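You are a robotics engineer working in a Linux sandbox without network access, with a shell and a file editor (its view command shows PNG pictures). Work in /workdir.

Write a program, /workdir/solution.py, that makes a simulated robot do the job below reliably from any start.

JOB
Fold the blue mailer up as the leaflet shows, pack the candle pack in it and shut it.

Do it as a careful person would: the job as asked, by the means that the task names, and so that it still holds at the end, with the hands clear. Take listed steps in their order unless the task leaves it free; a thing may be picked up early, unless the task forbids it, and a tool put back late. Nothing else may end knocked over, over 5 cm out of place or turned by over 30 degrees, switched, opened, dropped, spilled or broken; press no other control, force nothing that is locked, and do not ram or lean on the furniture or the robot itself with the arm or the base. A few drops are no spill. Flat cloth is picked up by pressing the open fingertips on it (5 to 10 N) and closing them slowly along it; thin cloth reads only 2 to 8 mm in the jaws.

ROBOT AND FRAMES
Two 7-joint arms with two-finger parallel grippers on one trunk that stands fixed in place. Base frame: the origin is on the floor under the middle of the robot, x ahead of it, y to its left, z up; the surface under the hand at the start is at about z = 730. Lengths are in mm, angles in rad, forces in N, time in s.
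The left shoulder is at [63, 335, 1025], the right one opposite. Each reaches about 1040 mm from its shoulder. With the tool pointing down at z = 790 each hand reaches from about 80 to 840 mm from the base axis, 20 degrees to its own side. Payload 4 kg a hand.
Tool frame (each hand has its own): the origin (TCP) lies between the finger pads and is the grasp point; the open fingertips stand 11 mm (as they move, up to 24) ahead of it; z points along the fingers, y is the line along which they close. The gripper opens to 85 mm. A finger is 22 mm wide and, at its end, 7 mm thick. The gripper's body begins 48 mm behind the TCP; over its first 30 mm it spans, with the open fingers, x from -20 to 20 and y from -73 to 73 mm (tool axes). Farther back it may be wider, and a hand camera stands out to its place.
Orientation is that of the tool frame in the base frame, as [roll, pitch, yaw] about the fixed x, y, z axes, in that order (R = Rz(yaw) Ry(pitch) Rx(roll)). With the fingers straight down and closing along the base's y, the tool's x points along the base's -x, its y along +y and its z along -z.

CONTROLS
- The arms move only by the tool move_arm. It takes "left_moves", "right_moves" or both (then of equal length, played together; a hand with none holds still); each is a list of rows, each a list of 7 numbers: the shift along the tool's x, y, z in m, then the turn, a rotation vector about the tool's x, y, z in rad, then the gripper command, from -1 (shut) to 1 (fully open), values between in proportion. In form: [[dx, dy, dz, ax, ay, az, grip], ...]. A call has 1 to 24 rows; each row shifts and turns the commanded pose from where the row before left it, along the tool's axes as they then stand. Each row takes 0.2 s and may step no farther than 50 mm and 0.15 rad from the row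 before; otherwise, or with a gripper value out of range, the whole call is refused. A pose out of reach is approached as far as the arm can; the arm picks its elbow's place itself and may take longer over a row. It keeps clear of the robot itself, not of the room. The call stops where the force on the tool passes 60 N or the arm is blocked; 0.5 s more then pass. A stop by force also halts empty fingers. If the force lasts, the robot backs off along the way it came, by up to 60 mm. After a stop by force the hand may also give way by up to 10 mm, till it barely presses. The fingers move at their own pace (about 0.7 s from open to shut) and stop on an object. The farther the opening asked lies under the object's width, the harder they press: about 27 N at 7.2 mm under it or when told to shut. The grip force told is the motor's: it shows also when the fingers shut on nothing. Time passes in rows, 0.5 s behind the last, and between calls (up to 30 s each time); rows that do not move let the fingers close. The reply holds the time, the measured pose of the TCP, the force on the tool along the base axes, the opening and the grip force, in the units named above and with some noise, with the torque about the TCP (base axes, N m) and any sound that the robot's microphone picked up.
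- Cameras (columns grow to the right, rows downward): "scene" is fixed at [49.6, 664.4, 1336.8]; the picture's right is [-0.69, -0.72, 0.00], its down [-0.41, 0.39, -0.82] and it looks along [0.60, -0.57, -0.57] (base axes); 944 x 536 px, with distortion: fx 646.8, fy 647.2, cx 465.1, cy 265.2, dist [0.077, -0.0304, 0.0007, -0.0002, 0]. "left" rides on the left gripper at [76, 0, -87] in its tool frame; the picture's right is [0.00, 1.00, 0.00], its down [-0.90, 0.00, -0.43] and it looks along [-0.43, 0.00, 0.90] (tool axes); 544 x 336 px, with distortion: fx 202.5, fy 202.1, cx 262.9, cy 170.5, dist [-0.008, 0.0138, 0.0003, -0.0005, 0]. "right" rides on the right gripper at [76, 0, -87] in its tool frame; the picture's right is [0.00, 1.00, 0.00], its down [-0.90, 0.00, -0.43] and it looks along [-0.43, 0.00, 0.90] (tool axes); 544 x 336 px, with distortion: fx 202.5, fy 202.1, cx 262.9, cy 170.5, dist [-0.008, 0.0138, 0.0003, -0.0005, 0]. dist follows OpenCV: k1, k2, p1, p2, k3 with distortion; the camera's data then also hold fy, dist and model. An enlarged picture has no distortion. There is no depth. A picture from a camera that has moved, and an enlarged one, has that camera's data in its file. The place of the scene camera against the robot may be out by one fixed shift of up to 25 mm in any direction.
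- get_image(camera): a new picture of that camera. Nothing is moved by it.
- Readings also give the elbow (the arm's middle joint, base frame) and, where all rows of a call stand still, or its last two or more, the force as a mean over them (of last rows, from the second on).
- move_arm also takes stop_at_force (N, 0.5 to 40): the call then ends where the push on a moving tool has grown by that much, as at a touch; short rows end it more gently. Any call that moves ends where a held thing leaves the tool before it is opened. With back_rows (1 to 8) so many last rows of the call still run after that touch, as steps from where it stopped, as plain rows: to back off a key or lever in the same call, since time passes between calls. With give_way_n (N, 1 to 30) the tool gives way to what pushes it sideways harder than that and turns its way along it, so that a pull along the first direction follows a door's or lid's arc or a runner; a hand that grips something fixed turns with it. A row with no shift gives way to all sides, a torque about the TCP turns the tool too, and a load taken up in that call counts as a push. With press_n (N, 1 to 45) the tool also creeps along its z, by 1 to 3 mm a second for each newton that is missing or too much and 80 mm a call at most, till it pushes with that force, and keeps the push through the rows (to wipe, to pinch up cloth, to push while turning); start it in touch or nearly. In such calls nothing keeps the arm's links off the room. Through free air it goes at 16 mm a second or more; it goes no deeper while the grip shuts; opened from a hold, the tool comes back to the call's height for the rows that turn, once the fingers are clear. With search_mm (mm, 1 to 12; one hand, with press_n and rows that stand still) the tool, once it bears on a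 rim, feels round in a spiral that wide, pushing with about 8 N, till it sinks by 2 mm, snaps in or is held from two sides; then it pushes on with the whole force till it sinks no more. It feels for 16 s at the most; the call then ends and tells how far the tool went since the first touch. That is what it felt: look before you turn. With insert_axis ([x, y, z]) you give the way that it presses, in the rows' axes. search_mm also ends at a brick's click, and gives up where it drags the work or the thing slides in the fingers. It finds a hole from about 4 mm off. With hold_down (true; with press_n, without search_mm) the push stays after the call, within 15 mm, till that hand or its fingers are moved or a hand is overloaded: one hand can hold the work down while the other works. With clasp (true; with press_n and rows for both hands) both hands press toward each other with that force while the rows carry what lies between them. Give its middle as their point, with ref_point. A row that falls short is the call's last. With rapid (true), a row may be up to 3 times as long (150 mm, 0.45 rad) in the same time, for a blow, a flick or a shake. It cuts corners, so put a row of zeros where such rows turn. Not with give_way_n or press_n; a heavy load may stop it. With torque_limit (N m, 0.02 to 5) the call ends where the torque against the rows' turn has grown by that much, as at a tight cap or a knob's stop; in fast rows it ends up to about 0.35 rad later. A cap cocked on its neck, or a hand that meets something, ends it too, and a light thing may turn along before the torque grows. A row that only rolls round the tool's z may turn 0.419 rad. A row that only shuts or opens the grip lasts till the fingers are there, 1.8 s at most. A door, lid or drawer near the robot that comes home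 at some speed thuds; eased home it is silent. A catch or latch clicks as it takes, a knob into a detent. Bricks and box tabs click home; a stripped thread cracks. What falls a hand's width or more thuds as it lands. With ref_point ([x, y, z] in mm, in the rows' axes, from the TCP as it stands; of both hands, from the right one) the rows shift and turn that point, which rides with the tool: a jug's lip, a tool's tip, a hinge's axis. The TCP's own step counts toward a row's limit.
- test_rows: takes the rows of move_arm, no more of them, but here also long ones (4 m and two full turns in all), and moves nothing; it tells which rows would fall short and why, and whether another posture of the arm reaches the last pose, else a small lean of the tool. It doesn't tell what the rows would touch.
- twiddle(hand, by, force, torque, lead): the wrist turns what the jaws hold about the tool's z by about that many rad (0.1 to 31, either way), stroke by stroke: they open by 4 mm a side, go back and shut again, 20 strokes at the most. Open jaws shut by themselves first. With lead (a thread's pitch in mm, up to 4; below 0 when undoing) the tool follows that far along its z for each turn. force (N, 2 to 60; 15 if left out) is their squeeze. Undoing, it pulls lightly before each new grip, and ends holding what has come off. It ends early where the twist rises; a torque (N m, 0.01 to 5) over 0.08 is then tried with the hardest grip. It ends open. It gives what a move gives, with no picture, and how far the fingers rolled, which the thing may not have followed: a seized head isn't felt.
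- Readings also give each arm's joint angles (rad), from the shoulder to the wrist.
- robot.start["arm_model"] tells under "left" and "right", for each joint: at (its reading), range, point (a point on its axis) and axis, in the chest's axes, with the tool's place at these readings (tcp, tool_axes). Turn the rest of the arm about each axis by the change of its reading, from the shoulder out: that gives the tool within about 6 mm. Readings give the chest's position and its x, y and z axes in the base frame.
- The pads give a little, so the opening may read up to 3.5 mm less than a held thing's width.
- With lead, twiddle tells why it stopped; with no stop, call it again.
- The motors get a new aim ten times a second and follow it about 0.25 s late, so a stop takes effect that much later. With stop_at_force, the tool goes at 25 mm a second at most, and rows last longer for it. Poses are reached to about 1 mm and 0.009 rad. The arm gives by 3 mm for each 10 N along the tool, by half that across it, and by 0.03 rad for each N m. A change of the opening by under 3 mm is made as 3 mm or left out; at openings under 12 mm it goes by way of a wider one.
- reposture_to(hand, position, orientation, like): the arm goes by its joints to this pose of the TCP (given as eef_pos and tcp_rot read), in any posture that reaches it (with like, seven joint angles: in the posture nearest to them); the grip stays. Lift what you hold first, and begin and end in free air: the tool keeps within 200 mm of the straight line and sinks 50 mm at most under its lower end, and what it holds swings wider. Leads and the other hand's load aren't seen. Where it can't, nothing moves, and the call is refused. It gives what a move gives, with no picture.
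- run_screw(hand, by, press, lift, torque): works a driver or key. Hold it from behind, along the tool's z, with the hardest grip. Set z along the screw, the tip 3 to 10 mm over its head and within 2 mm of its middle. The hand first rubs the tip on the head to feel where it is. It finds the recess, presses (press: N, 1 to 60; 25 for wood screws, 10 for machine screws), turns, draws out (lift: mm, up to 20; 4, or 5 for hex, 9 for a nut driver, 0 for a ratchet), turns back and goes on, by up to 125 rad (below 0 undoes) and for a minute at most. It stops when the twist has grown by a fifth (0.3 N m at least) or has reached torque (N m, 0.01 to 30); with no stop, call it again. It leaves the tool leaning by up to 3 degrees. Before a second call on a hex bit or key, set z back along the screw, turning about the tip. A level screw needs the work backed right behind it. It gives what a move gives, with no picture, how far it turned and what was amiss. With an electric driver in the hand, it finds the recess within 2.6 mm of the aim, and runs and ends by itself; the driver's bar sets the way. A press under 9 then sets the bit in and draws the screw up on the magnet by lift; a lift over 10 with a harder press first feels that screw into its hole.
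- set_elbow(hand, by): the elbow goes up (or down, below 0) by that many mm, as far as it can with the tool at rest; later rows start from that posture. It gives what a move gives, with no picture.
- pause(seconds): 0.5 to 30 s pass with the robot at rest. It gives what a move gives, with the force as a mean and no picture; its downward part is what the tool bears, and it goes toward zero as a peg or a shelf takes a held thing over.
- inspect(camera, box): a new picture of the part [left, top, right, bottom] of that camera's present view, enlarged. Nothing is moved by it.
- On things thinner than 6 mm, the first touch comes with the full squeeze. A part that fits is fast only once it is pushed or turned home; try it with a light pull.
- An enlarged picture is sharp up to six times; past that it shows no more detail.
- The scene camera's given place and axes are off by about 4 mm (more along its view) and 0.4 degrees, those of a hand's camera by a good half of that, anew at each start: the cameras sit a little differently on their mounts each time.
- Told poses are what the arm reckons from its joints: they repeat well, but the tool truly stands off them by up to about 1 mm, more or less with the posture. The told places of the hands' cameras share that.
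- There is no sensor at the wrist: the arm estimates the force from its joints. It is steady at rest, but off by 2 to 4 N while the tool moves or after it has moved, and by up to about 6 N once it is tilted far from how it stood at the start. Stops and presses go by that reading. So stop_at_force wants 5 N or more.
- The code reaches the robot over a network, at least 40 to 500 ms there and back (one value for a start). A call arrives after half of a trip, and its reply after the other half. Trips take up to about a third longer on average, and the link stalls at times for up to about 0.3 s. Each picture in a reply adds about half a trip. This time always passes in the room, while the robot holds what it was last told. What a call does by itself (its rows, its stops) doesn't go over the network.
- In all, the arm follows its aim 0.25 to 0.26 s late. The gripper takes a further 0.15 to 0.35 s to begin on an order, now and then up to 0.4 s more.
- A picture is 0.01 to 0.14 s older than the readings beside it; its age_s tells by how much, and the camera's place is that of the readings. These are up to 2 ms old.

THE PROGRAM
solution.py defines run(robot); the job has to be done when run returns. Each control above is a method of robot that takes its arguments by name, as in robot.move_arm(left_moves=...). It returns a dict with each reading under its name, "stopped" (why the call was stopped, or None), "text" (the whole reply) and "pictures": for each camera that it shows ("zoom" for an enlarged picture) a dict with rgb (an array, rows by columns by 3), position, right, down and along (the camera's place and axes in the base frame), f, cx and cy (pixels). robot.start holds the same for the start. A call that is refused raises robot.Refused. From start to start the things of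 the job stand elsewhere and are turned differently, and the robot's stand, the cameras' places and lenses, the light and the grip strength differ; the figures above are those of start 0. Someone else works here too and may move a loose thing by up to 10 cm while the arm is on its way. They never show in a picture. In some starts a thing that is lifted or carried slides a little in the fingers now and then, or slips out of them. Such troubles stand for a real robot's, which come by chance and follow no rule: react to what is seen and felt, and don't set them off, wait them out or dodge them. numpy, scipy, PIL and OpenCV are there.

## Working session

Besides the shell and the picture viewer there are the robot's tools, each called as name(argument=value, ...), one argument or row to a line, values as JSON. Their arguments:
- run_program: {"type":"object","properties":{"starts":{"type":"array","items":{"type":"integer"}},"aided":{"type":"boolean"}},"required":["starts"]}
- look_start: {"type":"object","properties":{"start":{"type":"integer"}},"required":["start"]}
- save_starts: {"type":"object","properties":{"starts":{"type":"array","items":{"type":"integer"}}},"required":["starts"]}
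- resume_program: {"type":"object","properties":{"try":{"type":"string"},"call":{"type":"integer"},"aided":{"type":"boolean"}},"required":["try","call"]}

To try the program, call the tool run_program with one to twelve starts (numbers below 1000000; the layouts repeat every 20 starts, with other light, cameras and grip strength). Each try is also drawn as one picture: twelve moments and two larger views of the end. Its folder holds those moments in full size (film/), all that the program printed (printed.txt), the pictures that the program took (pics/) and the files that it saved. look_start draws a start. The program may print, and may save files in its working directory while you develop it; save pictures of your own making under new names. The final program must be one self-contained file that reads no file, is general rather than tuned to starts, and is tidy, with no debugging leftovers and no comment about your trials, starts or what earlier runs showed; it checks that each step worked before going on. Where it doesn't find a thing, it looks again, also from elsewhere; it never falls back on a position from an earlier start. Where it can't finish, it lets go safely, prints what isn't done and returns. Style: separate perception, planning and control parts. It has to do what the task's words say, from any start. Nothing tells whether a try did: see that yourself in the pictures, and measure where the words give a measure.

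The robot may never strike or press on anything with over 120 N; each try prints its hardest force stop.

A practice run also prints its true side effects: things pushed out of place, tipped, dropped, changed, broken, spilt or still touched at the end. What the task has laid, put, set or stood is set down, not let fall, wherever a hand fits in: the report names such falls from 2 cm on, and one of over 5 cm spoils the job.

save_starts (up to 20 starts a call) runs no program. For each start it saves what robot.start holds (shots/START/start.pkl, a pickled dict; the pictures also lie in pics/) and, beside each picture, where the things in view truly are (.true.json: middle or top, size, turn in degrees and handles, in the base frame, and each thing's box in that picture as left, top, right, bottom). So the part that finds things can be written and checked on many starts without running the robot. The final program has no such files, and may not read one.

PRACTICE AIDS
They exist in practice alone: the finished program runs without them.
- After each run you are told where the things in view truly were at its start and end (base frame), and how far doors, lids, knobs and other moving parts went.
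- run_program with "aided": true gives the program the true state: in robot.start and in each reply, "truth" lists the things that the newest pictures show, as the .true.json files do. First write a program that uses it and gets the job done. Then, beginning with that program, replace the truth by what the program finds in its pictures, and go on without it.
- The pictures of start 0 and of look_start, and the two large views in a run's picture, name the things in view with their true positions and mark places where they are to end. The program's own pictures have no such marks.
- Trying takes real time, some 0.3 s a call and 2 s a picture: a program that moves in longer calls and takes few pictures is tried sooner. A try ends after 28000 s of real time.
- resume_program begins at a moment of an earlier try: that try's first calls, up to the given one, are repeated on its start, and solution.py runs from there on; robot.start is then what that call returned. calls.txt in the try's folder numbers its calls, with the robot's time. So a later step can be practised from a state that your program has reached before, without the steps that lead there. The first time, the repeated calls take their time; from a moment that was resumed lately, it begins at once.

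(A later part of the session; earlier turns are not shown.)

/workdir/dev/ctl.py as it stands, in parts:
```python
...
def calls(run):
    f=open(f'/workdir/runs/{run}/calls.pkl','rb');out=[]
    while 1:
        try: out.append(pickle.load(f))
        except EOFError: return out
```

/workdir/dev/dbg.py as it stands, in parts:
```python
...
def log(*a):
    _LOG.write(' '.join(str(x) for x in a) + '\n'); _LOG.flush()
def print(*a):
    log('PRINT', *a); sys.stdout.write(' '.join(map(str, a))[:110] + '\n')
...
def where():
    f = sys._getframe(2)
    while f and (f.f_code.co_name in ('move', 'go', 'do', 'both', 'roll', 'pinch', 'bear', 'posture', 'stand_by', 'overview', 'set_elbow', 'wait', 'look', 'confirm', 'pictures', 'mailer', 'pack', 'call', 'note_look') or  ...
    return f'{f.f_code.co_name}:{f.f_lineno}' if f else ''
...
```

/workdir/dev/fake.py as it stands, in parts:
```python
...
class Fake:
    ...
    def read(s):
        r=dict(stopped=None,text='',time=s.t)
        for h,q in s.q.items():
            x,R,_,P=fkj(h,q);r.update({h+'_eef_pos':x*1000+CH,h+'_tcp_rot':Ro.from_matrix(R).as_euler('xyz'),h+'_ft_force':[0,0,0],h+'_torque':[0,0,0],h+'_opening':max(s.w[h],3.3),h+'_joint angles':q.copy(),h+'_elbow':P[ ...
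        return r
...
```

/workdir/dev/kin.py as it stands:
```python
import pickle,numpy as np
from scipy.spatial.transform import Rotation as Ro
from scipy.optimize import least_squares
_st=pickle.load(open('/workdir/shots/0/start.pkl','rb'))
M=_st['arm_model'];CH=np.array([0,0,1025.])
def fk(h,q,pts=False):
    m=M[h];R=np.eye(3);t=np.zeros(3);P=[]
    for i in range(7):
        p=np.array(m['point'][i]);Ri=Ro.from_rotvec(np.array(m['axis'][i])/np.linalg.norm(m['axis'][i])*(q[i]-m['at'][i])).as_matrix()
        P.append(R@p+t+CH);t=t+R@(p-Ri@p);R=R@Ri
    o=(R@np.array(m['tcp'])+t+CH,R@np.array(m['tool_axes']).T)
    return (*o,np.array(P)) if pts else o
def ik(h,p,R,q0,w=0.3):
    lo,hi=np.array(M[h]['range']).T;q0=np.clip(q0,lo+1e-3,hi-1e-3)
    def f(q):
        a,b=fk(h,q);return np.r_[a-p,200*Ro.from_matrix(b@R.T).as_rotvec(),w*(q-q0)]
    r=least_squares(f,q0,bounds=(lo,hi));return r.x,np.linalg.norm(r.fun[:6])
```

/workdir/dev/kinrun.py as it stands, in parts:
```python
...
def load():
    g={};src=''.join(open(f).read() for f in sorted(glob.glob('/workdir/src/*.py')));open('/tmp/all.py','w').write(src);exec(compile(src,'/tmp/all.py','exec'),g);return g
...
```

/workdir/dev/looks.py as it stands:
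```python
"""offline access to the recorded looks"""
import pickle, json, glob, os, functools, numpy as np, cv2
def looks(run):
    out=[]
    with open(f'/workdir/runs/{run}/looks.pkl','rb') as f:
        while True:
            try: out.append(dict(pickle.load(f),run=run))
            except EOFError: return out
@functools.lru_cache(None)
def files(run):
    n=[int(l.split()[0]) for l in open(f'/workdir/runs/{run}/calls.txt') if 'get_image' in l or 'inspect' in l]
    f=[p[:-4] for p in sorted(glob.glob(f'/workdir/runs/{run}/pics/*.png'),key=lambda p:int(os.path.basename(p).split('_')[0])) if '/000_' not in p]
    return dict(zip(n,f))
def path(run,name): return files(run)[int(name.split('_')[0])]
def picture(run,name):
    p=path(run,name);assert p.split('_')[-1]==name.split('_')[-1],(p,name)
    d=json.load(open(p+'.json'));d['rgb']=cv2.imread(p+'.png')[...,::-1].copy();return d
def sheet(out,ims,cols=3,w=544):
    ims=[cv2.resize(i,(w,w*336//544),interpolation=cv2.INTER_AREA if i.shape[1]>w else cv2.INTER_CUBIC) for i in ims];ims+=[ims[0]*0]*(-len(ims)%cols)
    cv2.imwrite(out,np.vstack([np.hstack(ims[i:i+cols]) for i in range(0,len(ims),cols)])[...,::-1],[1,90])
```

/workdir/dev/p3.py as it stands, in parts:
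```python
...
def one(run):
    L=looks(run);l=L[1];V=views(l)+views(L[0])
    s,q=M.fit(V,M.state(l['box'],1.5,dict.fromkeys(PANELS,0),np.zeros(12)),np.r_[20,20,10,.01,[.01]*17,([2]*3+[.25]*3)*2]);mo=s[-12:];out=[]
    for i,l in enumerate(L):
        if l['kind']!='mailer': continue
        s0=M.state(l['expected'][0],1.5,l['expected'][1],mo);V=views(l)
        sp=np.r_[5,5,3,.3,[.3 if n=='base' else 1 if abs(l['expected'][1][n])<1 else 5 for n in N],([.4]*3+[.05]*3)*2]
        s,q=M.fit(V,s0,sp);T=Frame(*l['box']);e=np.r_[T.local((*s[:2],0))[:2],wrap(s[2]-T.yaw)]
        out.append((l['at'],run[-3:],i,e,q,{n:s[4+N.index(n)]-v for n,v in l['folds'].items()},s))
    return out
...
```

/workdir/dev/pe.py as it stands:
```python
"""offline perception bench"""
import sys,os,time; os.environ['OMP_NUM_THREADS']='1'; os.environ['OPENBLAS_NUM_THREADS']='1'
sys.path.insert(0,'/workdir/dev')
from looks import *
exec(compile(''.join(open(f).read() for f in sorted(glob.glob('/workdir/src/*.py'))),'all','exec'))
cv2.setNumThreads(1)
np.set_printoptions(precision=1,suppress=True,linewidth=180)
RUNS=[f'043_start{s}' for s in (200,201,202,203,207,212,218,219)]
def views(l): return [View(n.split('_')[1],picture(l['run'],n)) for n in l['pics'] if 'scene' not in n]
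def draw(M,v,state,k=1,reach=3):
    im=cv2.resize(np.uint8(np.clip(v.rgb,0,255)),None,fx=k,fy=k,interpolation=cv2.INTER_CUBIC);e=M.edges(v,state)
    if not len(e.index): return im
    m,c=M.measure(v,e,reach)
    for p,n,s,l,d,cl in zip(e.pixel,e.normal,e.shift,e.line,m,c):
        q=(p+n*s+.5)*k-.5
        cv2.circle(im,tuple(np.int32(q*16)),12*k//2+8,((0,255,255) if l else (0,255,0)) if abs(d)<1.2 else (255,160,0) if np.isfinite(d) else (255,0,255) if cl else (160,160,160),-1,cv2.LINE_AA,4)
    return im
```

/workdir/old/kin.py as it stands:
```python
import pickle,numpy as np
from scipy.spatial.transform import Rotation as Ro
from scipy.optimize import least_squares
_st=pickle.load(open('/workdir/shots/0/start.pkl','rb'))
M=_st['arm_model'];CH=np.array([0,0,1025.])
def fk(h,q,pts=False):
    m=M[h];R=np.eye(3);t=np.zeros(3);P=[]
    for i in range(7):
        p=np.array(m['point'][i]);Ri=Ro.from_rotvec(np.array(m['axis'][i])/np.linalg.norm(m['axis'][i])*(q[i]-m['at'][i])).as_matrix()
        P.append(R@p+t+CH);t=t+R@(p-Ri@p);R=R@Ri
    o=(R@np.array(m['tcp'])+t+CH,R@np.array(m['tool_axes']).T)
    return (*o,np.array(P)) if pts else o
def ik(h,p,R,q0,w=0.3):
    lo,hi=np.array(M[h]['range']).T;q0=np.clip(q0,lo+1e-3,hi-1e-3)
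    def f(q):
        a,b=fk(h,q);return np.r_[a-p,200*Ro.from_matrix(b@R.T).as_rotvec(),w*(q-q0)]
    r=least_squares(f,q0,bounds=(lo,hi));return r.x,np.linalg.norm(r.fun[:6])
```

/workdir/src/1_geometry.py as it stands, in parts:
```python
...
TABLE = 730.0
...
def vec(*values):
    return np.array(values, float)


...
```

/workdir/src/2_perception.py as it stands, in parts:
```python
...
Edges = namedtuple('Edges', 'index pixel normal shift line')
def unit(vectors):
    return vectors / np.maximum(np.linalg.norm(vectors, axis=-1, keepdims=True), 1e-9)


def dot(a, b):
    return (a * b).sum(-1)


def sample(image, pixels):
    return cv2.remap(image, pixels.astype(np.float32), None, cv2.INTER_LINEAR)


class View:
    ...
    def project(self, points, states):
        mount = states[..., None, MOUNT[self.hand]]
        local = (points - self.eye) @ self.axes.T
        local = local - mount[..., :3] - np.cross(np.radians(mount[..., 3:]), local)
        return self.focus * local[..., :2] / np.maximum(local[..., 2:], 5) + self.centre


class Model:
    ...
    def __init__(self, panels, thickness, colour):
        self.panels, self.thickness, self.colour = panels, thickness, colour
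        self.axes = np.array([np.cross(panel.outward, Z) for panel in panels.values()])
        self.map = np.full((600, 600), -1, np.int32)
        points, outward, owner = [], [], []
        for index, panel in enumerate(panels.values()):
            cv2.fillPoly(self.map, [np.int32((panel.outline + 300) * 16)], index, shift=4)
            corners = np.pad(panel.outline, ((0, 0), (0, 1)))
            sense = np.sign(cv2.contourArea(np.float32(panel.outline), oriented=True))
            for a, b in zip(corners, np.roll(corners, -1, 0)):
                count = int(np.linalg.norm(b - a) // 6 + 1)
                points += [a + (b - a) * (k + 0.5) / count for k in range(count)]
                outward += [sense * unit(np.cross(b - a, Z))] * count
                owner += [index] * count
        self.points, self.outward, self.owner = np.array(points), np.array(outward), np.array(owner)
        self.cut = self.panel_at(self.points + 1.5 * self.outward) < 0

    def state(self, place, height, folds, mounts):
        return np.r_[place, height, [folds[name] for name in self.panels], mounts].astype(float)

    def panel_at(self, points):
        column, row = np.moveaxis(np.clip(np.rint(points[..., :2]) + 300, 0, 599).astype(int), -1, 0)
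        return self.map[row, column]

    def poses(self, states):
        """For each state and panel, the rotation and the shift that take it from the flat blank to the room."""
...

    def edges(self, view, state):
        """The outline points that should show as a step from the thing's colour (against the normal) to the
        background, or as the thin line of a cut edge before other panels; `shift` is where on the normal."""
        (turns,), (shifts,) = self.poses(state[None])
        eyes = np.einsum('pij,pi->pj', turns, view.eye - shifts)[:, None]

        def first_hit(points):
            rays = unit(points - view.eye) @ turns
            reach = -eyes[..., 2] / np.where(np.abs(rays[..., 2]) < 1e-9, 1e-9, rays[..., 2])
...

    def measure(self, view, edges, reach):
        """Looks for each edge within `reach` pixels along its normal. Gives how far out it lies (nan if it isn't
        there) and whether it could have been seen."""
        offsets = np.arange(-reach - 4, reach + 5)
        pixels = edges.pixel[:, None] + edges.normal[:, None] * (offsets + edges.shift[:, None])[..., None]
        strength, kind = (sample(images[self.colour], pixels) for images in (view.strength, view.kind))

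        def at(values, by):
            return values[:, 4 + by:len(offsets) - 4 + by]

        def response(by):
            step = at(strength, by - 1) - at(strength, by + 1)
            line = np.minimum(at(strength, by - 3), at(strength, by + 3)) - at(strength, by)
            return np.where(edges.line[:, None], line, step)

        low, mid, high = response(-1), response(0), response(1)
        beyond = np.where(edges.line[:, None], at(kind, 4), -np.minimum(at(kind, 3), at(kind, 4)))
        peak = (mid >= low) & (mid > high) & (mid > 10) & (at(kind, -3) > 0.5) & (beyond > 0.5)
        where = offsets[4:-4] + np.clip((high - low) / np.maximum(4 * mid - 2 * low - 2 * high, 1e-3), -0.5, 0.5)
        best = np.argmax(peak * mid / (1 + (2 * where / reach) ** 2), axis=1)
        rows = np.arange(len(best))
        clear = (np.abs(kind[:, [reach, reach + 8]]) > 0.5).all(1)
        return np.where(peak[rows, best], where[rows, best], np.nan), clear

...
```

View /tmp/a.jpg

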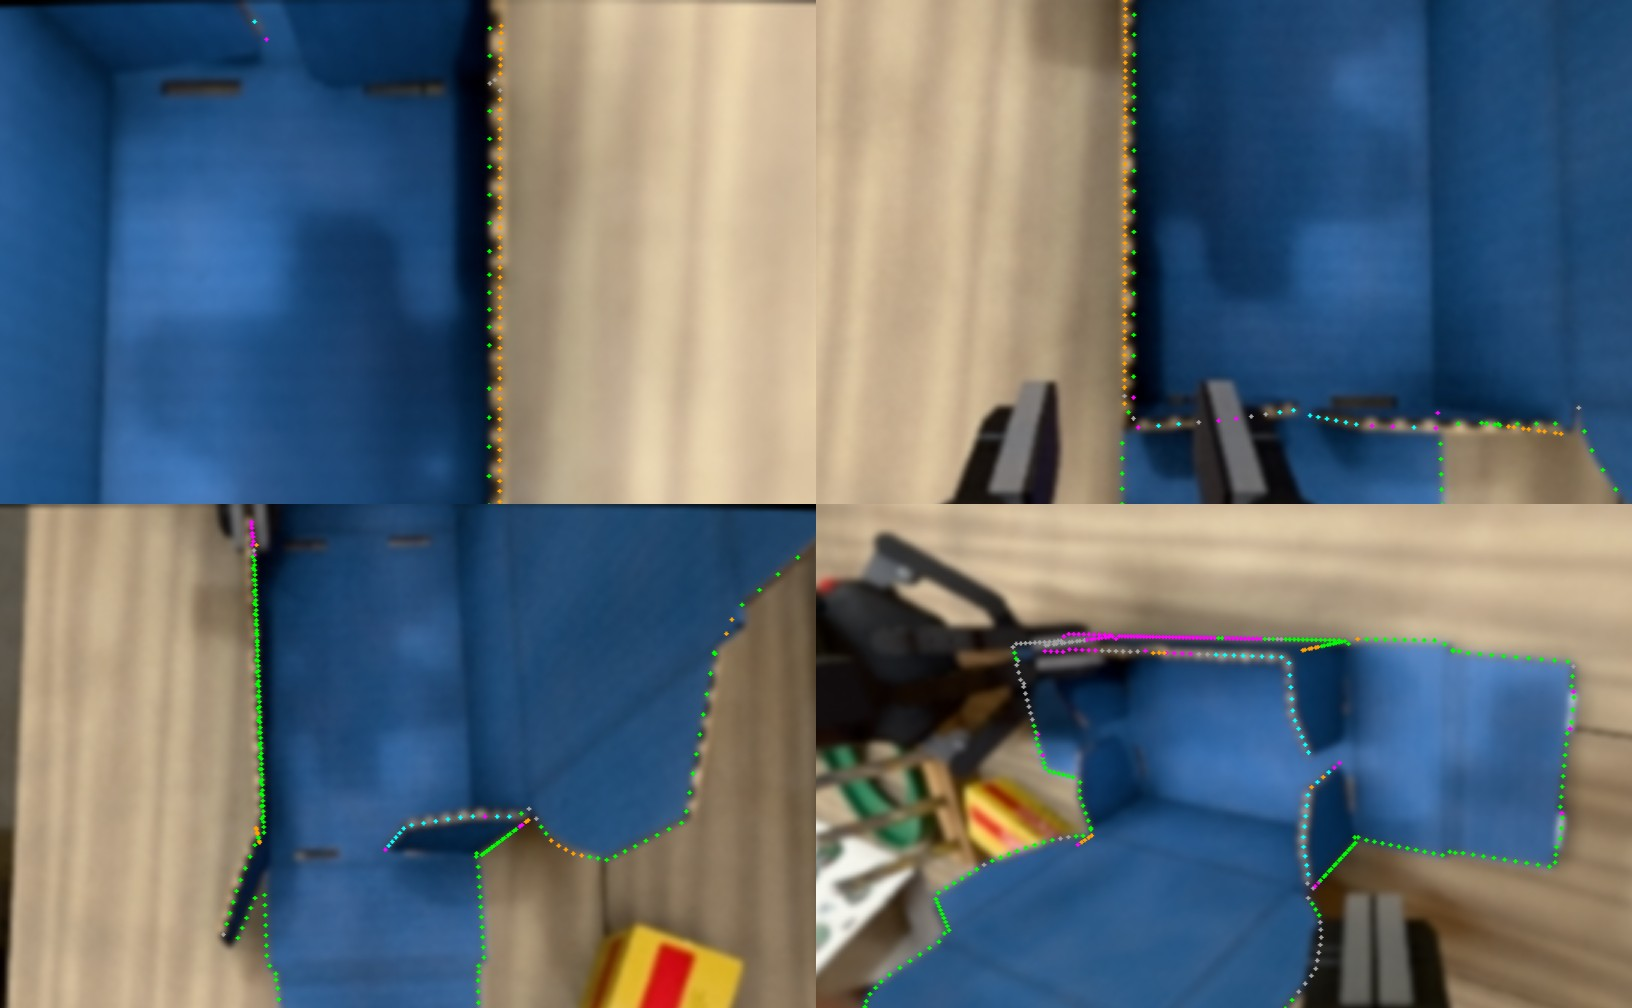

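```bash
cd /workdir && python3 - <<'E'
s=open('src/2_perception.py').read()
a=s.index("    def edges(self"); b=s.index("    def measure(")
s=s[:a]+'''    def cast(self, eye, points, turns, shifts):
        """How far the ray from the eye toward each point runs before it meets a panel, and whether it meets a face."""
        eyes = np.einsum('pij,pi->pj', turns, eye - shifts)[:, None]
        rays = unit(points - eye) @ turns + 1e-12
        reaches = (self.bounds[:, :, None] - eyes) / rays
        enter, leave = reaches.min(0), reaches.max(0).min(-1)
        reach = enter.max(-1)
        hit = self.panel_at(eyes + (reach + leave)[..., None] / 2 * rays) == np.arange(len(turns))[:, None]
        reach = np.where(hit & (reach > 0) & (reach <= leave), reach, np.inf)
        return reach.min(0), (enter[..., 2] == reach.min(0)).any(0)

    def edges(self, view, state):
        """The outline points that should show as a step from the thing's colour to the background along the normal,
        or as the thin line of a cut edge before other panels; `shift` is where on the normal."""
        (turns,), (shifts,) = self.poses(state[None])
        turn = turns[self.owner]
        points = np.einsum('nij,nj->ni', turn, self.points) + shifts[self.owner]
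        outward, face = np.einsum('nij,nj->ni', turn, self.outward), turn[..., 2]
        sight, tangent = points - view.eye, np.cross(outward, face)
        across = unit(np.cross(sight, tangent))
        pixel = view.project(points, state)
        along = view.project(points + tangent, state) - pixel
        aside = view.project(points + across, state) - pixel
        normal = unit(aside - unit(along) * dot(aside, unit(along))[:, None])
        scale = np.maximum(dot(aside, normal), 1e-3)
        half = self.thickness / 2 * np.where(self.cut, np.abs(dot(face, across)), 1)
        strip = self.cut & (dot(outward, sight) < 0)
        index = np.flatnonzero((pixel > 5).all(1) & (pixel < vec(*view.rgb.shape[1::-1]) - 6).all(1)
                               & (sight @ view.axes[2] > 30) & (np.linalg.norm(along, axis=1) > 0.35 * scale))
        points, across, pixel, normal, scale, half, strip = (
            values[index] for values in (points, across, pixel, normal, scale, half, strip))

        def probe(offset):
            reach, on_face = self.cast(view.eye, points + across * offset[:, None], turns, shifts)
            return reach - np.linalg.norm(points - view.eye, axis=1), on_face

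        (before, face_before), (behind, face_behind) = (probe(side * (half + 2.5 / scale)) for side in (-1, 1))
        step = face_before & np.isinf(behind) | face_behind & np.isinf(before)
        line = strip & face_before & face_behind & (np.maximum(before, behind) > 8) & (half * scale > 0.5)
        side = np.where(face_before, 1, -1)
        hidden = probe(np.where(strip, 0, side * (half + 0.3)))[0] < -5
        hidden |= ~strip & ~probe(side * (half - 2 / scale))[1]
        shown = (step | line) & ~hidden
        shift = np.where(line, 0, np.where(strip, -1, 1) * half * scale)
        return Edges(*(values[shown] for values in (index, pixel, normal * side[:, None], shift, line)))

'''+s[b:]
s=s.replace("""        self.map = np.full""","""        self.bounds = np.array([[[*end(panel.outline, 0), side * thickness / 2] for panel in panels.values()]
                                for end, side in ((np.min, -1), (np.max, 1))])
        self.map = np.full""")
open('src/2_perception.py','w').write(s)
E
time python3 dev/p3.py
```

```text
slide_blank:648    8 mean [ 0.3 -0.1  0. ] max [0.7 0.4 0.1] q 0.97 0.95 
take_ear:676       8 mean [ 0.3 -0.2 -0. ] max [0.8 0.6 0.2] q 0.87 0.83 
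take_ear:678       8 mean [ 0.4 -0.1 -0. ] max [1.  0.7 0.2] q 0.89 0.83 
slide_blank:660    8 mean [ 0.2  0.2 -0. ] max [0.6 0.6 0.1] q 0.86 0.78 
take_ear:669       8 mean [ 0.3  0.2 -0. ] max [0.8 0.6 0.2] q 0.87 0.82 
raise_back:701     8 mean [ 0.2 -0.1 -0. ] max [0.7 0.7 0.1] q 0.91 0.90 
raise_front:708    10 mean [ 0.   0.3 -0. ] max [0.5 1.2 0.1] q 0.90 0.67 
raise_front:712    10 mean [-0.3 -0.   0. ] max [1.3 1.1 0.1] q 0.86 0.62 front-58
raise_front:716    10 mean [ 0.3 -0.3 -0.1] max [0.9 0.8 0.2] q 0.89 0.85 
turn_ears:736      36 mean [0.3 0.4 0. ] max [1.5 1.3 0.3] q 0.85 0.79 lfe-8 rfe-8
turn_ears:744      15 mean [ 0.2  0.6 -0. ] max [1.5 1.3 0.4] q 0.87 0.83 rfe-5 lfe-5
hold_front:606     26 mean [0.4 0.6 0. ] max [1.7 1.7 0.3] q 0.89 0.85 
hold_front:608     26 mean [0.5 0.6 0. ] max [1.7 1.5 0.2] q 0.85 0.78 
roll_side:751      14 mean [ 0.3  1.  -0. ] max [1.4 2.  0.6] q 0.83 0.74 
roll_side:758      14 mean [0.4 0.9 0. ] max [1.9 2.1 0.5] q 0.76 0.71 ri+9 lt+8 li-11 rt-4
roll_side:763      14 mean [ 0.3  1.2 -0. ] max [2.5 1.9 0.3] q 0.82 0.78 li+4 rt+7 ri-6
put_pack:818       7 mean [0.3 0.7 0. ] max [0.8 1.2 0.2] q 0.95 0.93 
put_pack:825       7 mean [1.2 1.2 0.4] max [1.6 2.  0.6] q 0.83 0.79 
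put_pack:832       7 mean [0.4 0.8 0.1] max [0.9 1.4 0.3] q 0.92 0.90 
crease_flap:859    7 mean [-0.5  0.6 -0. ] max [1.8 1.  0.4] q 0.88 0.82 
shut_lid:876       10 mean [0.1 0.2 0.1] max [0.8 0.8 0.5] q 0.88 0.79 lid+20 flap-7
enter_wings:890    7 mean [-0.   0.2  0.1] max [0.4 0.7 0.3] q 0.88 0.85 
enter_flap:909     7 mean [-0.3  0.5 -0.2] max [1.3 1.2 0.3] q 0.83 0.82 
shut_lid:883       7 mean [-0.2  0.8 -0.1] max [0.9 1.3 0.3] q 0.98 0.94 flap+31
regrip_front:624   2 mean [ 0.1  0.5 -0. ] max [0.3 1.1 0.1] q 0.88 0.86 
real	0m33.518s
user	1m3.305s
sys	0m0.474s
```

```bash
cd /workdir && sed -i 's/V=views(l)+views(L\[0\])/V=views(l)+views(L[0])+sum((views(L[k]) for k in eval(sys.argv[1])),[])/' dev/p3.py && python3 dev/p3.py "3,5,6" | cut -c1-90; python3 - <<'E'
import pickle,numpy as np
np.set_printoptions(precision=1,suppress=True,linewidth=200)
R=pickle.load(open('/tmp/R.pkl','rb'))
for at in ('raise_front:716','roll_side:758','enter_flap:909'): print(at,*[f'{r[1]}{r[3][:2]}' for r in R if r[0]==at])
E
```

```text
slide_blank:648    8 mean [ 0.3 -0.2 -0. ] max [0.6 0.4 0.1] q 0.96 0.95 
take_ear:676       8 mean [ 0.4 -0.3 -0. ] max [0.9 0.6 0.2] q 0.87 0.84 
take_ear:678       8 mean [ 0.5 -0.3 -0. ] max [1.  0.9 0.2] q 0.89 0.84 
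slide_blank:660    8 mean [ 0.2  0.1 -0. ] max [0.6 0.4 0.1] q 0.86 0.78 
take_ear:669       8 mean [ 0.4  0.2 -0. ] max [0.7 0.5 0.1] q 0.88 0.81 
raise_back:701     8 mean [ 0.3 -0.1 -0. ] max [0.7 0.8 0.1] q 0.91 0.90 
raise_front:708    10 mean [ 0.1  0.3 -0. ] max [0.5 1.2 0.1] q 0.90 0.67 
raise_front:712    10 mean [-0.3  0.   0. ] max [1.3 1.1 0.2] q 0.86 0.60 front-59
raise_front:716    10 mean [ 0.3 -0.4 -0.1] max [1.1 0.9 0.2] q 0.88 0.85 
turn_ears:736      36 mean [ 0.3  0.3 -0. ] max [1.4 1.2 0.3] q 0.85 0.79 lfe-8 rfe-8
turn_ears:744      15 mean [ 0.3  0.6 -0. ] max [1.4 1.1 0.4] q 0.87 0.83 rfe-5 lfe-5
hold_front:606     26 mean [0.5 0.5 0. ] max [1.7 1.4 0.2] q 0.89 0.84 
hold_front:608     26 mean [0.5 0.5 0. ] max [1.7 1.2 0.2] q 0.86 0.79 
roll_side:751      14 mean [ 0.4  1.  -0.1] max [1.4 2.  0.5] q 0.83 0.75 
roll_side:758      14 mean [0.5 0.9 0. ] max [1.9 2.1 0.5] q 0.76 0.72 ri+9 lt+7 li-11 rt-
roll_side:763      14 mean [ 0.3  1.2 -0. ] max [2.5 1.9 0.4] q 0.81 0.78 li+4 rt+7 ri-6
put_pack:818       7 mean [0.4 0.6 0. ] max [0.8 0.9 0.2] q 0.94 0.93 
put_pack:825       7 mean [1.2 1.1 0.4] max [1.6 1.7 0.6] q 0.83 0.76 
put_pack:832       7 mean [0.5 0.7 0.1] max [0.9 1.2 0.2] q 0.92 0.90 
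crease_flap:859    7 mean [-0.4  0.5 -0. ] max [1.6 0.9 0.4] q 0.87 0.82 
shut_lid:876       10 mean [0.1 0.2 0. ] max [0.7 0.6 0.5] q 0.88 0.81 lid+19 flap-7
enter_wings:890    7 mean [-0.   0.2  0.1] max [0.3 0.5 0.3] q 0.87 0.83 
enter_flap:909     7 mean [-0.2  0.5 -0.2] max [1.2 1.1 0.3] q 0.86 0.83 
shut_lid:883       7 mean [-0.2  0.8 -0.1] max [0.9 1.1 0.3] q 0.98 0.94 flap+31
regrip_front:624   2 mean [ 0.1  0.8 -0.1] max [0.4 1.1 0.1] q 0.87 0.86 
raise_front:716 200[-0.9 -0.6] 201[-0.  -0.9] 202[0.3 0.3] 203[0.5 0. ] 203[0.1 0.1] 207[ 0.5 -0.1] 212[ 0.2 -0.9] 212[ 0.5 -0.9] 218[ 1.1 -0.4] 219[ 0.8 -0.3]
roll_side:758 200[0.4 0.1] 200[-1.2  1.7] 202[1.6 0.6] 202[0.6 1.2] 203[1.1 0.7] 203[-0.8  2.1] 207[0.7 1. ] 207[0.2 0.2] 212[1.2 1. ] 212[-0.1  0.8] 218[1.8 0.4] 218[-0.4  0.7] 219[1.9 1.5] 219[-0.1 -0.1]
enter_flap:909 200[-1.2 -0.2] 202[0.1 0.9] 203[-0.4  1. ] 207[0.2 0.7] 212[0.2 0.2] 218[-0.1  1.1] 219[-0.4 -0.1]
```

```bash
cd /workdir && cat > dev/p5.py <<'E'
from pe import *
ims=[]
for run in RUNS:
    L=looks(run);V=views(L[1])+views(L[0]);s=np.zeros(20)
    P=np.stack(np.broadcast_arrays(np.arange(150,900,2.5)[None],np.arange(500,-500,-2.5)[:,None],TABLE),-1);S=[];K=[]
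    for v in V:
        px=v.project(P.reshape(-1,3),s).reshape(*P.shape[:2],2);im=sample(v.rgb,px);S.append(np.where(im.max(2,keepdims=True)>55,im,np.nan));K.append(sample(v.kind['yellow'],px))
    import warnings;warnings.simplefilter('ignore')
    im=np.nan_to_num(np.nanmedian(S,0));k=np.mean(K,0);ims.append(np.vstack([np.uint8(im),np.uint8(np.dstack([k*127+127]*3))]))
cv2.imwrite('/tmp/a.jpg',cv2.resize(np.hstack(ims),None,fx=.75,fy=.75,interpolation=cv2.INTER_AREA)[...,::-1])
E
python3 dev/p5.py
```

```text
(no output)
```

View /tmp/a.jpg

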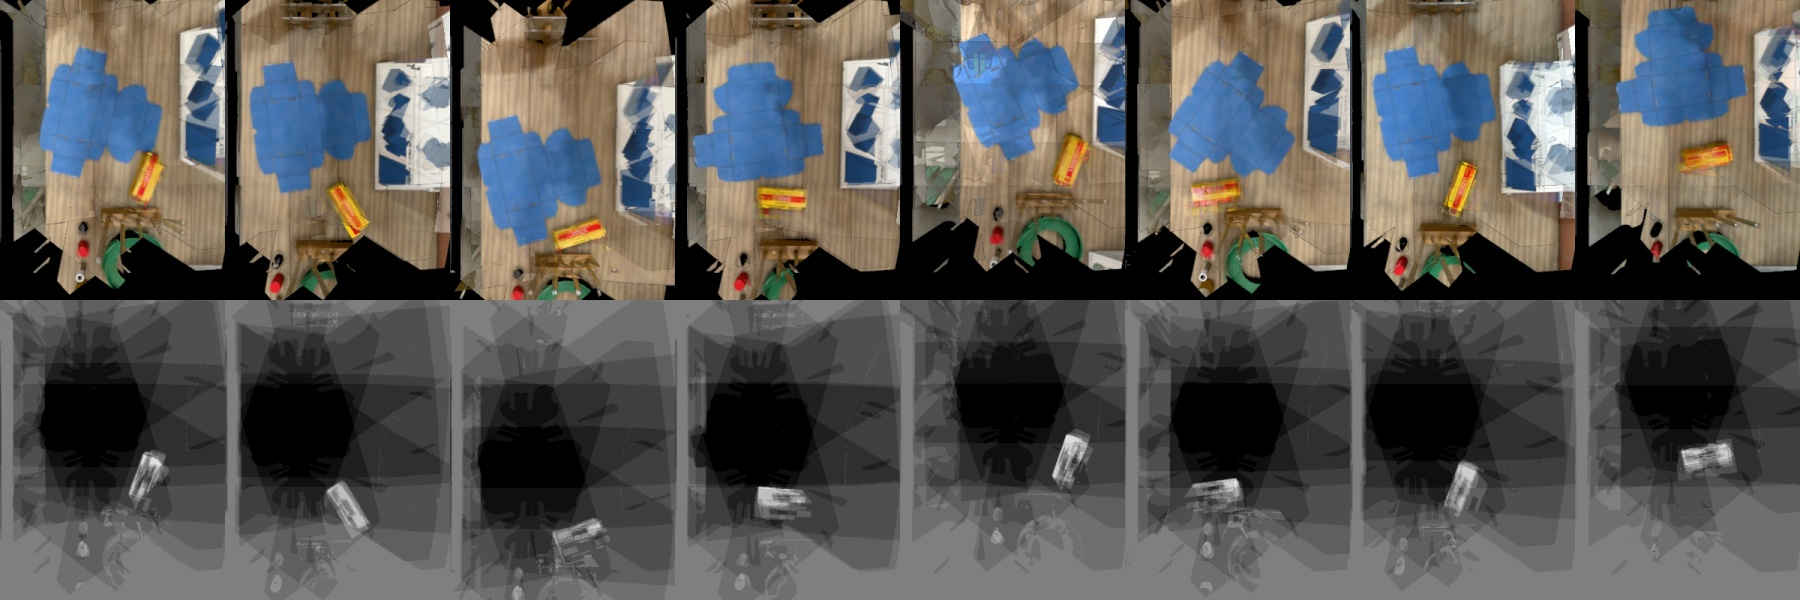

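```bash
cd /workdir && cat > dev/moves.py <<'E'
"""jumps of the blank or the pack between calls"""
import sys; sys.path.insert(0,'/workdir/dev')
from ctl import *
import re
for run in sys.argv[1:]:
    last={};W={int(m.group(1)):m.group(2) for m in re.finditer(r'^\[(\d+)\] (\S+)',open(f'/workdir/runs/{run}/log.txt').read(),re.M)}
    for n,(name,kw,r) in enumerate(calls(run),1):
        for t in r.get('truth',[]):
            if t['name'] in('blue mailer','candle pack'):
                v=np.r_[t['centre'],t['yaw']];p=last.get(t['name'],(v,0));d=v-p[0];d[3]=(d[3]+180)%360-180;last[t['name']]=v,n
                if np.linalg.norm(d[:3])>9 and not re.match('slide_b|put_p|take_p|crease_f',W.get(n,'')): print(run,n,'after',p[1],W.get(n),t['name'],d.round(),r.get('time'))
E
python3 dev/moves.py $(cd runs; ls -d 043*); head -14 runs/043_start207/log.txt | sed -E 's/ q\[[^]]*\]//g' | cut -c1-220
```

```text
043_start200 161 after 160 crease_side:772 blue mailer [-1. -1.  9.  0.] 268.0
043_start200 211 after 210 crease_side:772 blue mailer [0. 1. 9. 1.] 340.6
043_start200 213 after 212 crease_side:774 blue mailer [ 0. -1. -9.  0.] 342.9
043_start201 69 after 68 raise_back:697 blue mailer [17. -6.  6.  8.] 131.4
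043_start202 68 after 67 raise_back:697 blue mailer [14. -7.  5.  8.] 149.9
043_start202 213 after 212 crease_side:772 blue mailer [-1.  2.  9.  0.] 396.5
043_start202 215 after 214 crease_side:774 blue mailer [ 0. -3. -9.  0.] 399.1
043_start203 65 after 64 raise_back:693 blue mailer [-12.   7.   0.  -7.] 92.9
043_start203 68 after 67 raise_back:697 blue mailer [17. -7.  8.  8.] 128.3
043_start203 69 after 68 raise_back:698 blue mailer [  0.   0. -11.   1.] 130.1
043_start203 102 after 101 let_go:578 blue mailer [ -9. -13.   0.   0.] 189.2
043_start207 172 after 171 crease_side:772 blue mailer [ 0. -1.  9.  0.] 283.9
043_start207 174 after 173 crease_side:774 blue mailer [ 0.  2. -9.  0.] 286.2
043_start207 223 after 222 crease_side:772 blue mailer [-1.  1. 10.  0.] 365.2
043_start207 225 after 224 crease_side:774 blue mailer [  0.  -1. -10.   0.] 367.4
043_start212 101 after 100 let_go:578 blue mailer [ -8. -15.   0.   0.] 209.2
043_start212 240 after 239 crease_side:772 blue mailer [-1.  2.  9.  0.] 442.9
043_start212 242 after 241 crease_side:774 blue mailer [ 2. -1. -9.  0.] 445.4
043_start218 66 after 65 raise_back:693 blue mailer [-7.  6.  0. -5.] 104.8
043_start218 69 after 68 raise_back:697 blue mailer [17. -9.  6.  9.] 140.4
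043_start218 70 after 69 raise_back:698 blue mailer [ 0.  1. -9.  0.] 142.5
043_start218 186 after 185 crease_side:772 blue mailer [ 0. -2.  9.  1.] 308.8
043_start218 239 after 238 crease_side:772 blue mailer [-1.  2.  9.  0.] 388.1
043_start218 241 after 240 crease_side:774 blue mailer [ 1. -2. -9.  0.] 390.4
043_start219 67 after 66 raise_back:697 blue mailer [12. -6.  8.  5.] 129.8
043_start219 68 after 67 raise_back:698 blue mailer [  0.   0. -13.   0.] 131.6
[1] survey:634 repo t=8 L(210,-30,240) F(0,-2,-2) w85.0 
[2] survey:634 set_ t=9 L(210,-30,240) F(1,-2,-1) w85.0 
[3] survey:634 repo t=18 R(211,-30,240) F(1,-1,0) w85.0 
[4] survey:635  t=20 L(210,-30,240) F(0,-1,-1) R(209,-30,240) F(0,-1,1) 
[8] survey:640  t=23 L(140,-40,170) F(1,-1,-1) R(139,-40,169) F(0,-1,2) 
[12] survey:640  t=28 L(139,39,169) F(-1,-1,-0) R(140,40,170) F(-2,-1,1) 
[16] survey:640  t=31 L(210,-30,240) F(-0,-1,-2) R(210,-30,240) F(1,-1,1) 
[20] slide_blank:648  t=33 L(205,52,190) F(0,-1,-1) 
[21] slide_blank:648  t=34 R(183,-108,189) F(-0,-1,0) 
   look slide_blank:648 [471.8 177.9 -67.6] [0. 0.] 0.0
[28] take_ear:674 repo t=43 L(112,80,153) F(2,-1,0) 
[29] take_ear:674 set_ t=45 L(112,80,152) F(1,-0,1) 
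[30] take_ear:675  t=47 L(113,80,62) F(1,-0,-1) w85.0 R(29,24,49) F(-1,-1,2) 
   look take_ear:676 [471.8 177.9 -67.6] [-0.  0.] 0.0
```

```bash
cd /workdir && for s in 203 212 200; do echo == $s; grep -E "raise_front|let_go|PRINT" runs/043_start$s/log.txt | sed -E 's/ q\[[^]]*\]//g' | grep -vE ":70[67]" | cut -c1-170 | head -$([ $s = 200 ] && echo 14 || echo 34); done
```

```text
== 203
   look raise_front:708 [498.1 121.2 -83.3] [-0.  0.] 0.0
[80] raise_front:711  t=143 L(47,-80,73) F(1,-0,-0) w85.0 R(75,12,96) F(-3,-0,-0) 
   look raise_front:712 [498.1 121.2 -83.3] [-0. -0.] -0.0
[84] raise_front:713  t=145 R(15,20,16) F(-2,-1,0) -> bw=84
[85] raise_front:714  t=146 R(16,18,5) F(-2,-2,24) 
[86] raise_front:715  t=147 R(16,18,5) F(3,-3,40) 
[87] raise_front:715  t=148 R(16,18,5) F(-1,2,40) 
   look raise_front:716 [498.2 121.5 -83.2] [-0.2  0.1] 0.2
[91] raise_front:717  t=150 L(47,-68,1) F(-1,-9,4) w85.0 
[92] raise_front:718  t=154 L(48,-74,5) F(-2,1,0) w85.0 -> bm=(-1,0,1|0,0) fw=12
[93] raise_front:719  t=157 L(47,-21,44) F(0,-3,2) w85.0 -> fw=82
[94] raise_front:720  t=158 L(52,-48,49) F(1,1,0) w30.4 -> fw=39
[95] raise_front:721  t=160 L(52,-4,22) F(-1,1,0) w30.4 
[96] raise_front:722 paus t=176 
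[97] raise_front:723  t=179 L(52,-51,48) F(-0,0,1) w30.4 
[98] raise_front:724  t=180 L(57,-57,40) F(0,1,1) w30.4 
[99] raise_front:725  t=182 L(57,-57,40) F(0,0,1) 
PRINT Could not raise the front wall: the front wall is not between the fingers
[100] let_go:578  t=184 L(85,-57,93) F(-2,0,-0) w16.0 
[101] let_go:578  t=186 L(85,-57,241) F(0,-1,0) w16.0 
[102] let_go:578  t=189 R(55,3,22) F(-2,-1,-1) w15.6 -> bm=(11,-11,1|0,0) bw=83 low=0
[103] let_go:578  t=191 R(54,2,241) F(-1,-1,-0) w15.2 
   look raise_front:708 [489.3 109.3 -83.2] [ 11.  -10.3] -0.0
[109] raise_front:711  t=200 L(48,-79,72) F(-0,-1,2) w85.0 R(75,11,95) F(-1,-1,-0) 
   look raise_front:712 [489.1 109.3 -83.1] [-0.  -0.1] 0.0
[113] raise_front:713  t=202 R(16,18,16) F(-2,-1,1) 
[114] raise_front:714  t=203 R(17,16,5) F(-1,-2,26) 
[115] raise_front:715  t=204 R(16,16,5) F(3,-2,40) 
[116] raise_front:715  t=205 R(17,16,5) F(-3,4,40) 
   look raise_front:716 [489.3 109.4 -83.3] [-0.1  0.2] -0.1
[120] raise_front:717  t=207 L(48,-62,2) F(0,1,3) w85.0 
[121] raise_front:718  t=211 L(48,-73,3) F(-1,1,0) w85.0 
[122] raise_front:719  t=214 L(48,-19,44) F(-1,-0,1) w85.0 -> fw=85
[123] raise_front:720  t=215 L(52,-48,49) F(-0,-3,2) w31.2 -> fw=84
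== 212
   look raise_front:708 [473.5 158.  -92.7] [0. 0.] 0.0
[79] raise_front:711  t=159 L(49,-80,72) F(2,0,1) w85.0 R(74,11,96) F(-0,1,0) 
   look raise_front:712 [473.5 158.  -92.8] [-0.  -0.1] -0.0
[83] raise_front:713  t=162 R(15,18,15) F(-1,1,0) -> bw=85
[84] raise_front:714  t=163 R(16,16,5) F(2,3,26) 
[85] raise_front:715  t=164 R(16,17,5) F(4,2,39) 
[86] raise_front:715  t=165 R(16,16,5) F(1,4,41) 
   look raise_front:716 [473.7 158.4 -92.6] [-0.4  0.2] 0.1
[90] raise_front:717  t=168 L(49,-69,1) F(1,-11,4) w85.0 
[91] raise_front:718  t=172 L(49,-74,4) F(1,-1,1) w85.0 -> bm=(-1,0,1|-0,0) fw=11
[92] raise_front:719  t=175 L(49,-21,43) F(-0,-5,2) w85.0 -> fw=82
[93] raise_front:720  t=177 L(53,-48,48) F(1,-2,-0) w29.9 -> fw=40
[94] raise_front:721  t=179 L(53,-4,22) F(1,-2,-0) w29.9 
[95] raise_front:722 paus t=195 
[96] raise_front:723  t=197 L(53,-52,47) F(1,-0,-0) w29.9 
[97] raise_front:724  t=199 L(59,-57,39) F(-0,-2,1) w29.9 
[98] raise_front:725  t=201 L(60,-58,39) F(0,-2,0) 
PRINT Could not raise the front wall: the front wall is not between the fingers
[99] let_go:578  t=203 L(87,-57,93) F(1,-1,-0) w16.1 
[100] let_go:578  t=205 L(87,-57,241) F(0,-2,1) w16.1 
[101] let_go:578  t=209 R(58,7,24) F(-1,1,-1) w14.7 -> bm=(15,-7,1|-0,0) bw=84 fw=39 low=0
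[102] let_go:578  t=212 R(57,5,240) F(0,-0,0) w14.7 
   look raise_front:708 [466.4 144.4 -92.8] [14.3 -6.6] -0.1
[108] raise_front:711  t=222 L(47,-80,73) F(2,-1,1) w85.0 R(74,10,96) F(-2,1,-2) 
   look raise_front:712 [466.5 144.3 -92.8] [0.1 0. ] -0.0
[112] raise_front:713  t=224 R(14,17,16) F(-3,-0,-2) 
[113] raise_front:714  t=226 R(15,15,5) F(0,3,24) -> bm=(-1,1,1|-0,0)
[114] raise_front:715  t=227 R(15,15,5) F(8,1,42) 
[115] raise_front:715  t=228 R(15,15,5) F(-1,4,39) 
   look raise_front:716 [466.7 144.7 -92.9] [-0.4  0.2] -0.1
[119] raise_front:717  t=231 L(46,-63,2) F(-1,-2,2) w85.0 -> liw=0
[120] raise_front:718  t=236 L(47,-72,4) F(0,-1,1) w85.0 -> fw=40
[121] raise_front:719  t=239 L(47,-19,44) F(-0,-4,-1) w85.0 -> fw=85
[122] raise_front:720  t=241 L(51,-47,49) F(0,-4,-0) w31.2 
== 200
   look raise_front:708 [493.1 122.  -87.5] [ 0.  -0.1] -0.0
[80] raise_front:711  t=146 L(49,-79,71) F(2,-0,-1) w85.0 R(74,9,96) F(-2,1,2) 
   look raise_front:712 [493.4 121.9 -87.6] [0.1 0.2] -0.1
[84] raise_front:713  t=147 R(15,16,16) F(-1,-0,1) -> bw=86
[85] raise_front:714  t=149 R(16,15,5) F(3,-2,27) 
[86] raise_front:715  t=150 R(16,15,5) F(3,1,39) 
[87] raise_front:715  t=150 R(16,15,5) F(-1,4,41) 
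   look raise_front:716 [493.4 122.1 -87.2] [-0.1  0. ] 0.4
[91] raise_front:717  t=153 L(48,-69,1) F(0,-11,5) w85.0 
[92] raise_front:718  t=157 L(48,-73,3) F(1,2,0) w85.0 -> bm=(0,1,1|-1,0) fw=10
[93] raise_front:719  t=160 L(48,-21,42) F(-1,-4,-1) w85.0 -> fw=82
[94] raise_front:720  t=161 L(53,-50,48) F(1,-3,0) w30.4 
[95] raise_front:721  t=163 L(52,-6,31) F(3,-9,19) w31.2 -> fw=144 lfe=-17 low=0 rfe=-17
[96] raise_front:722 paus t=179 -> fw=152 lfe=-48 rfe=-48
```

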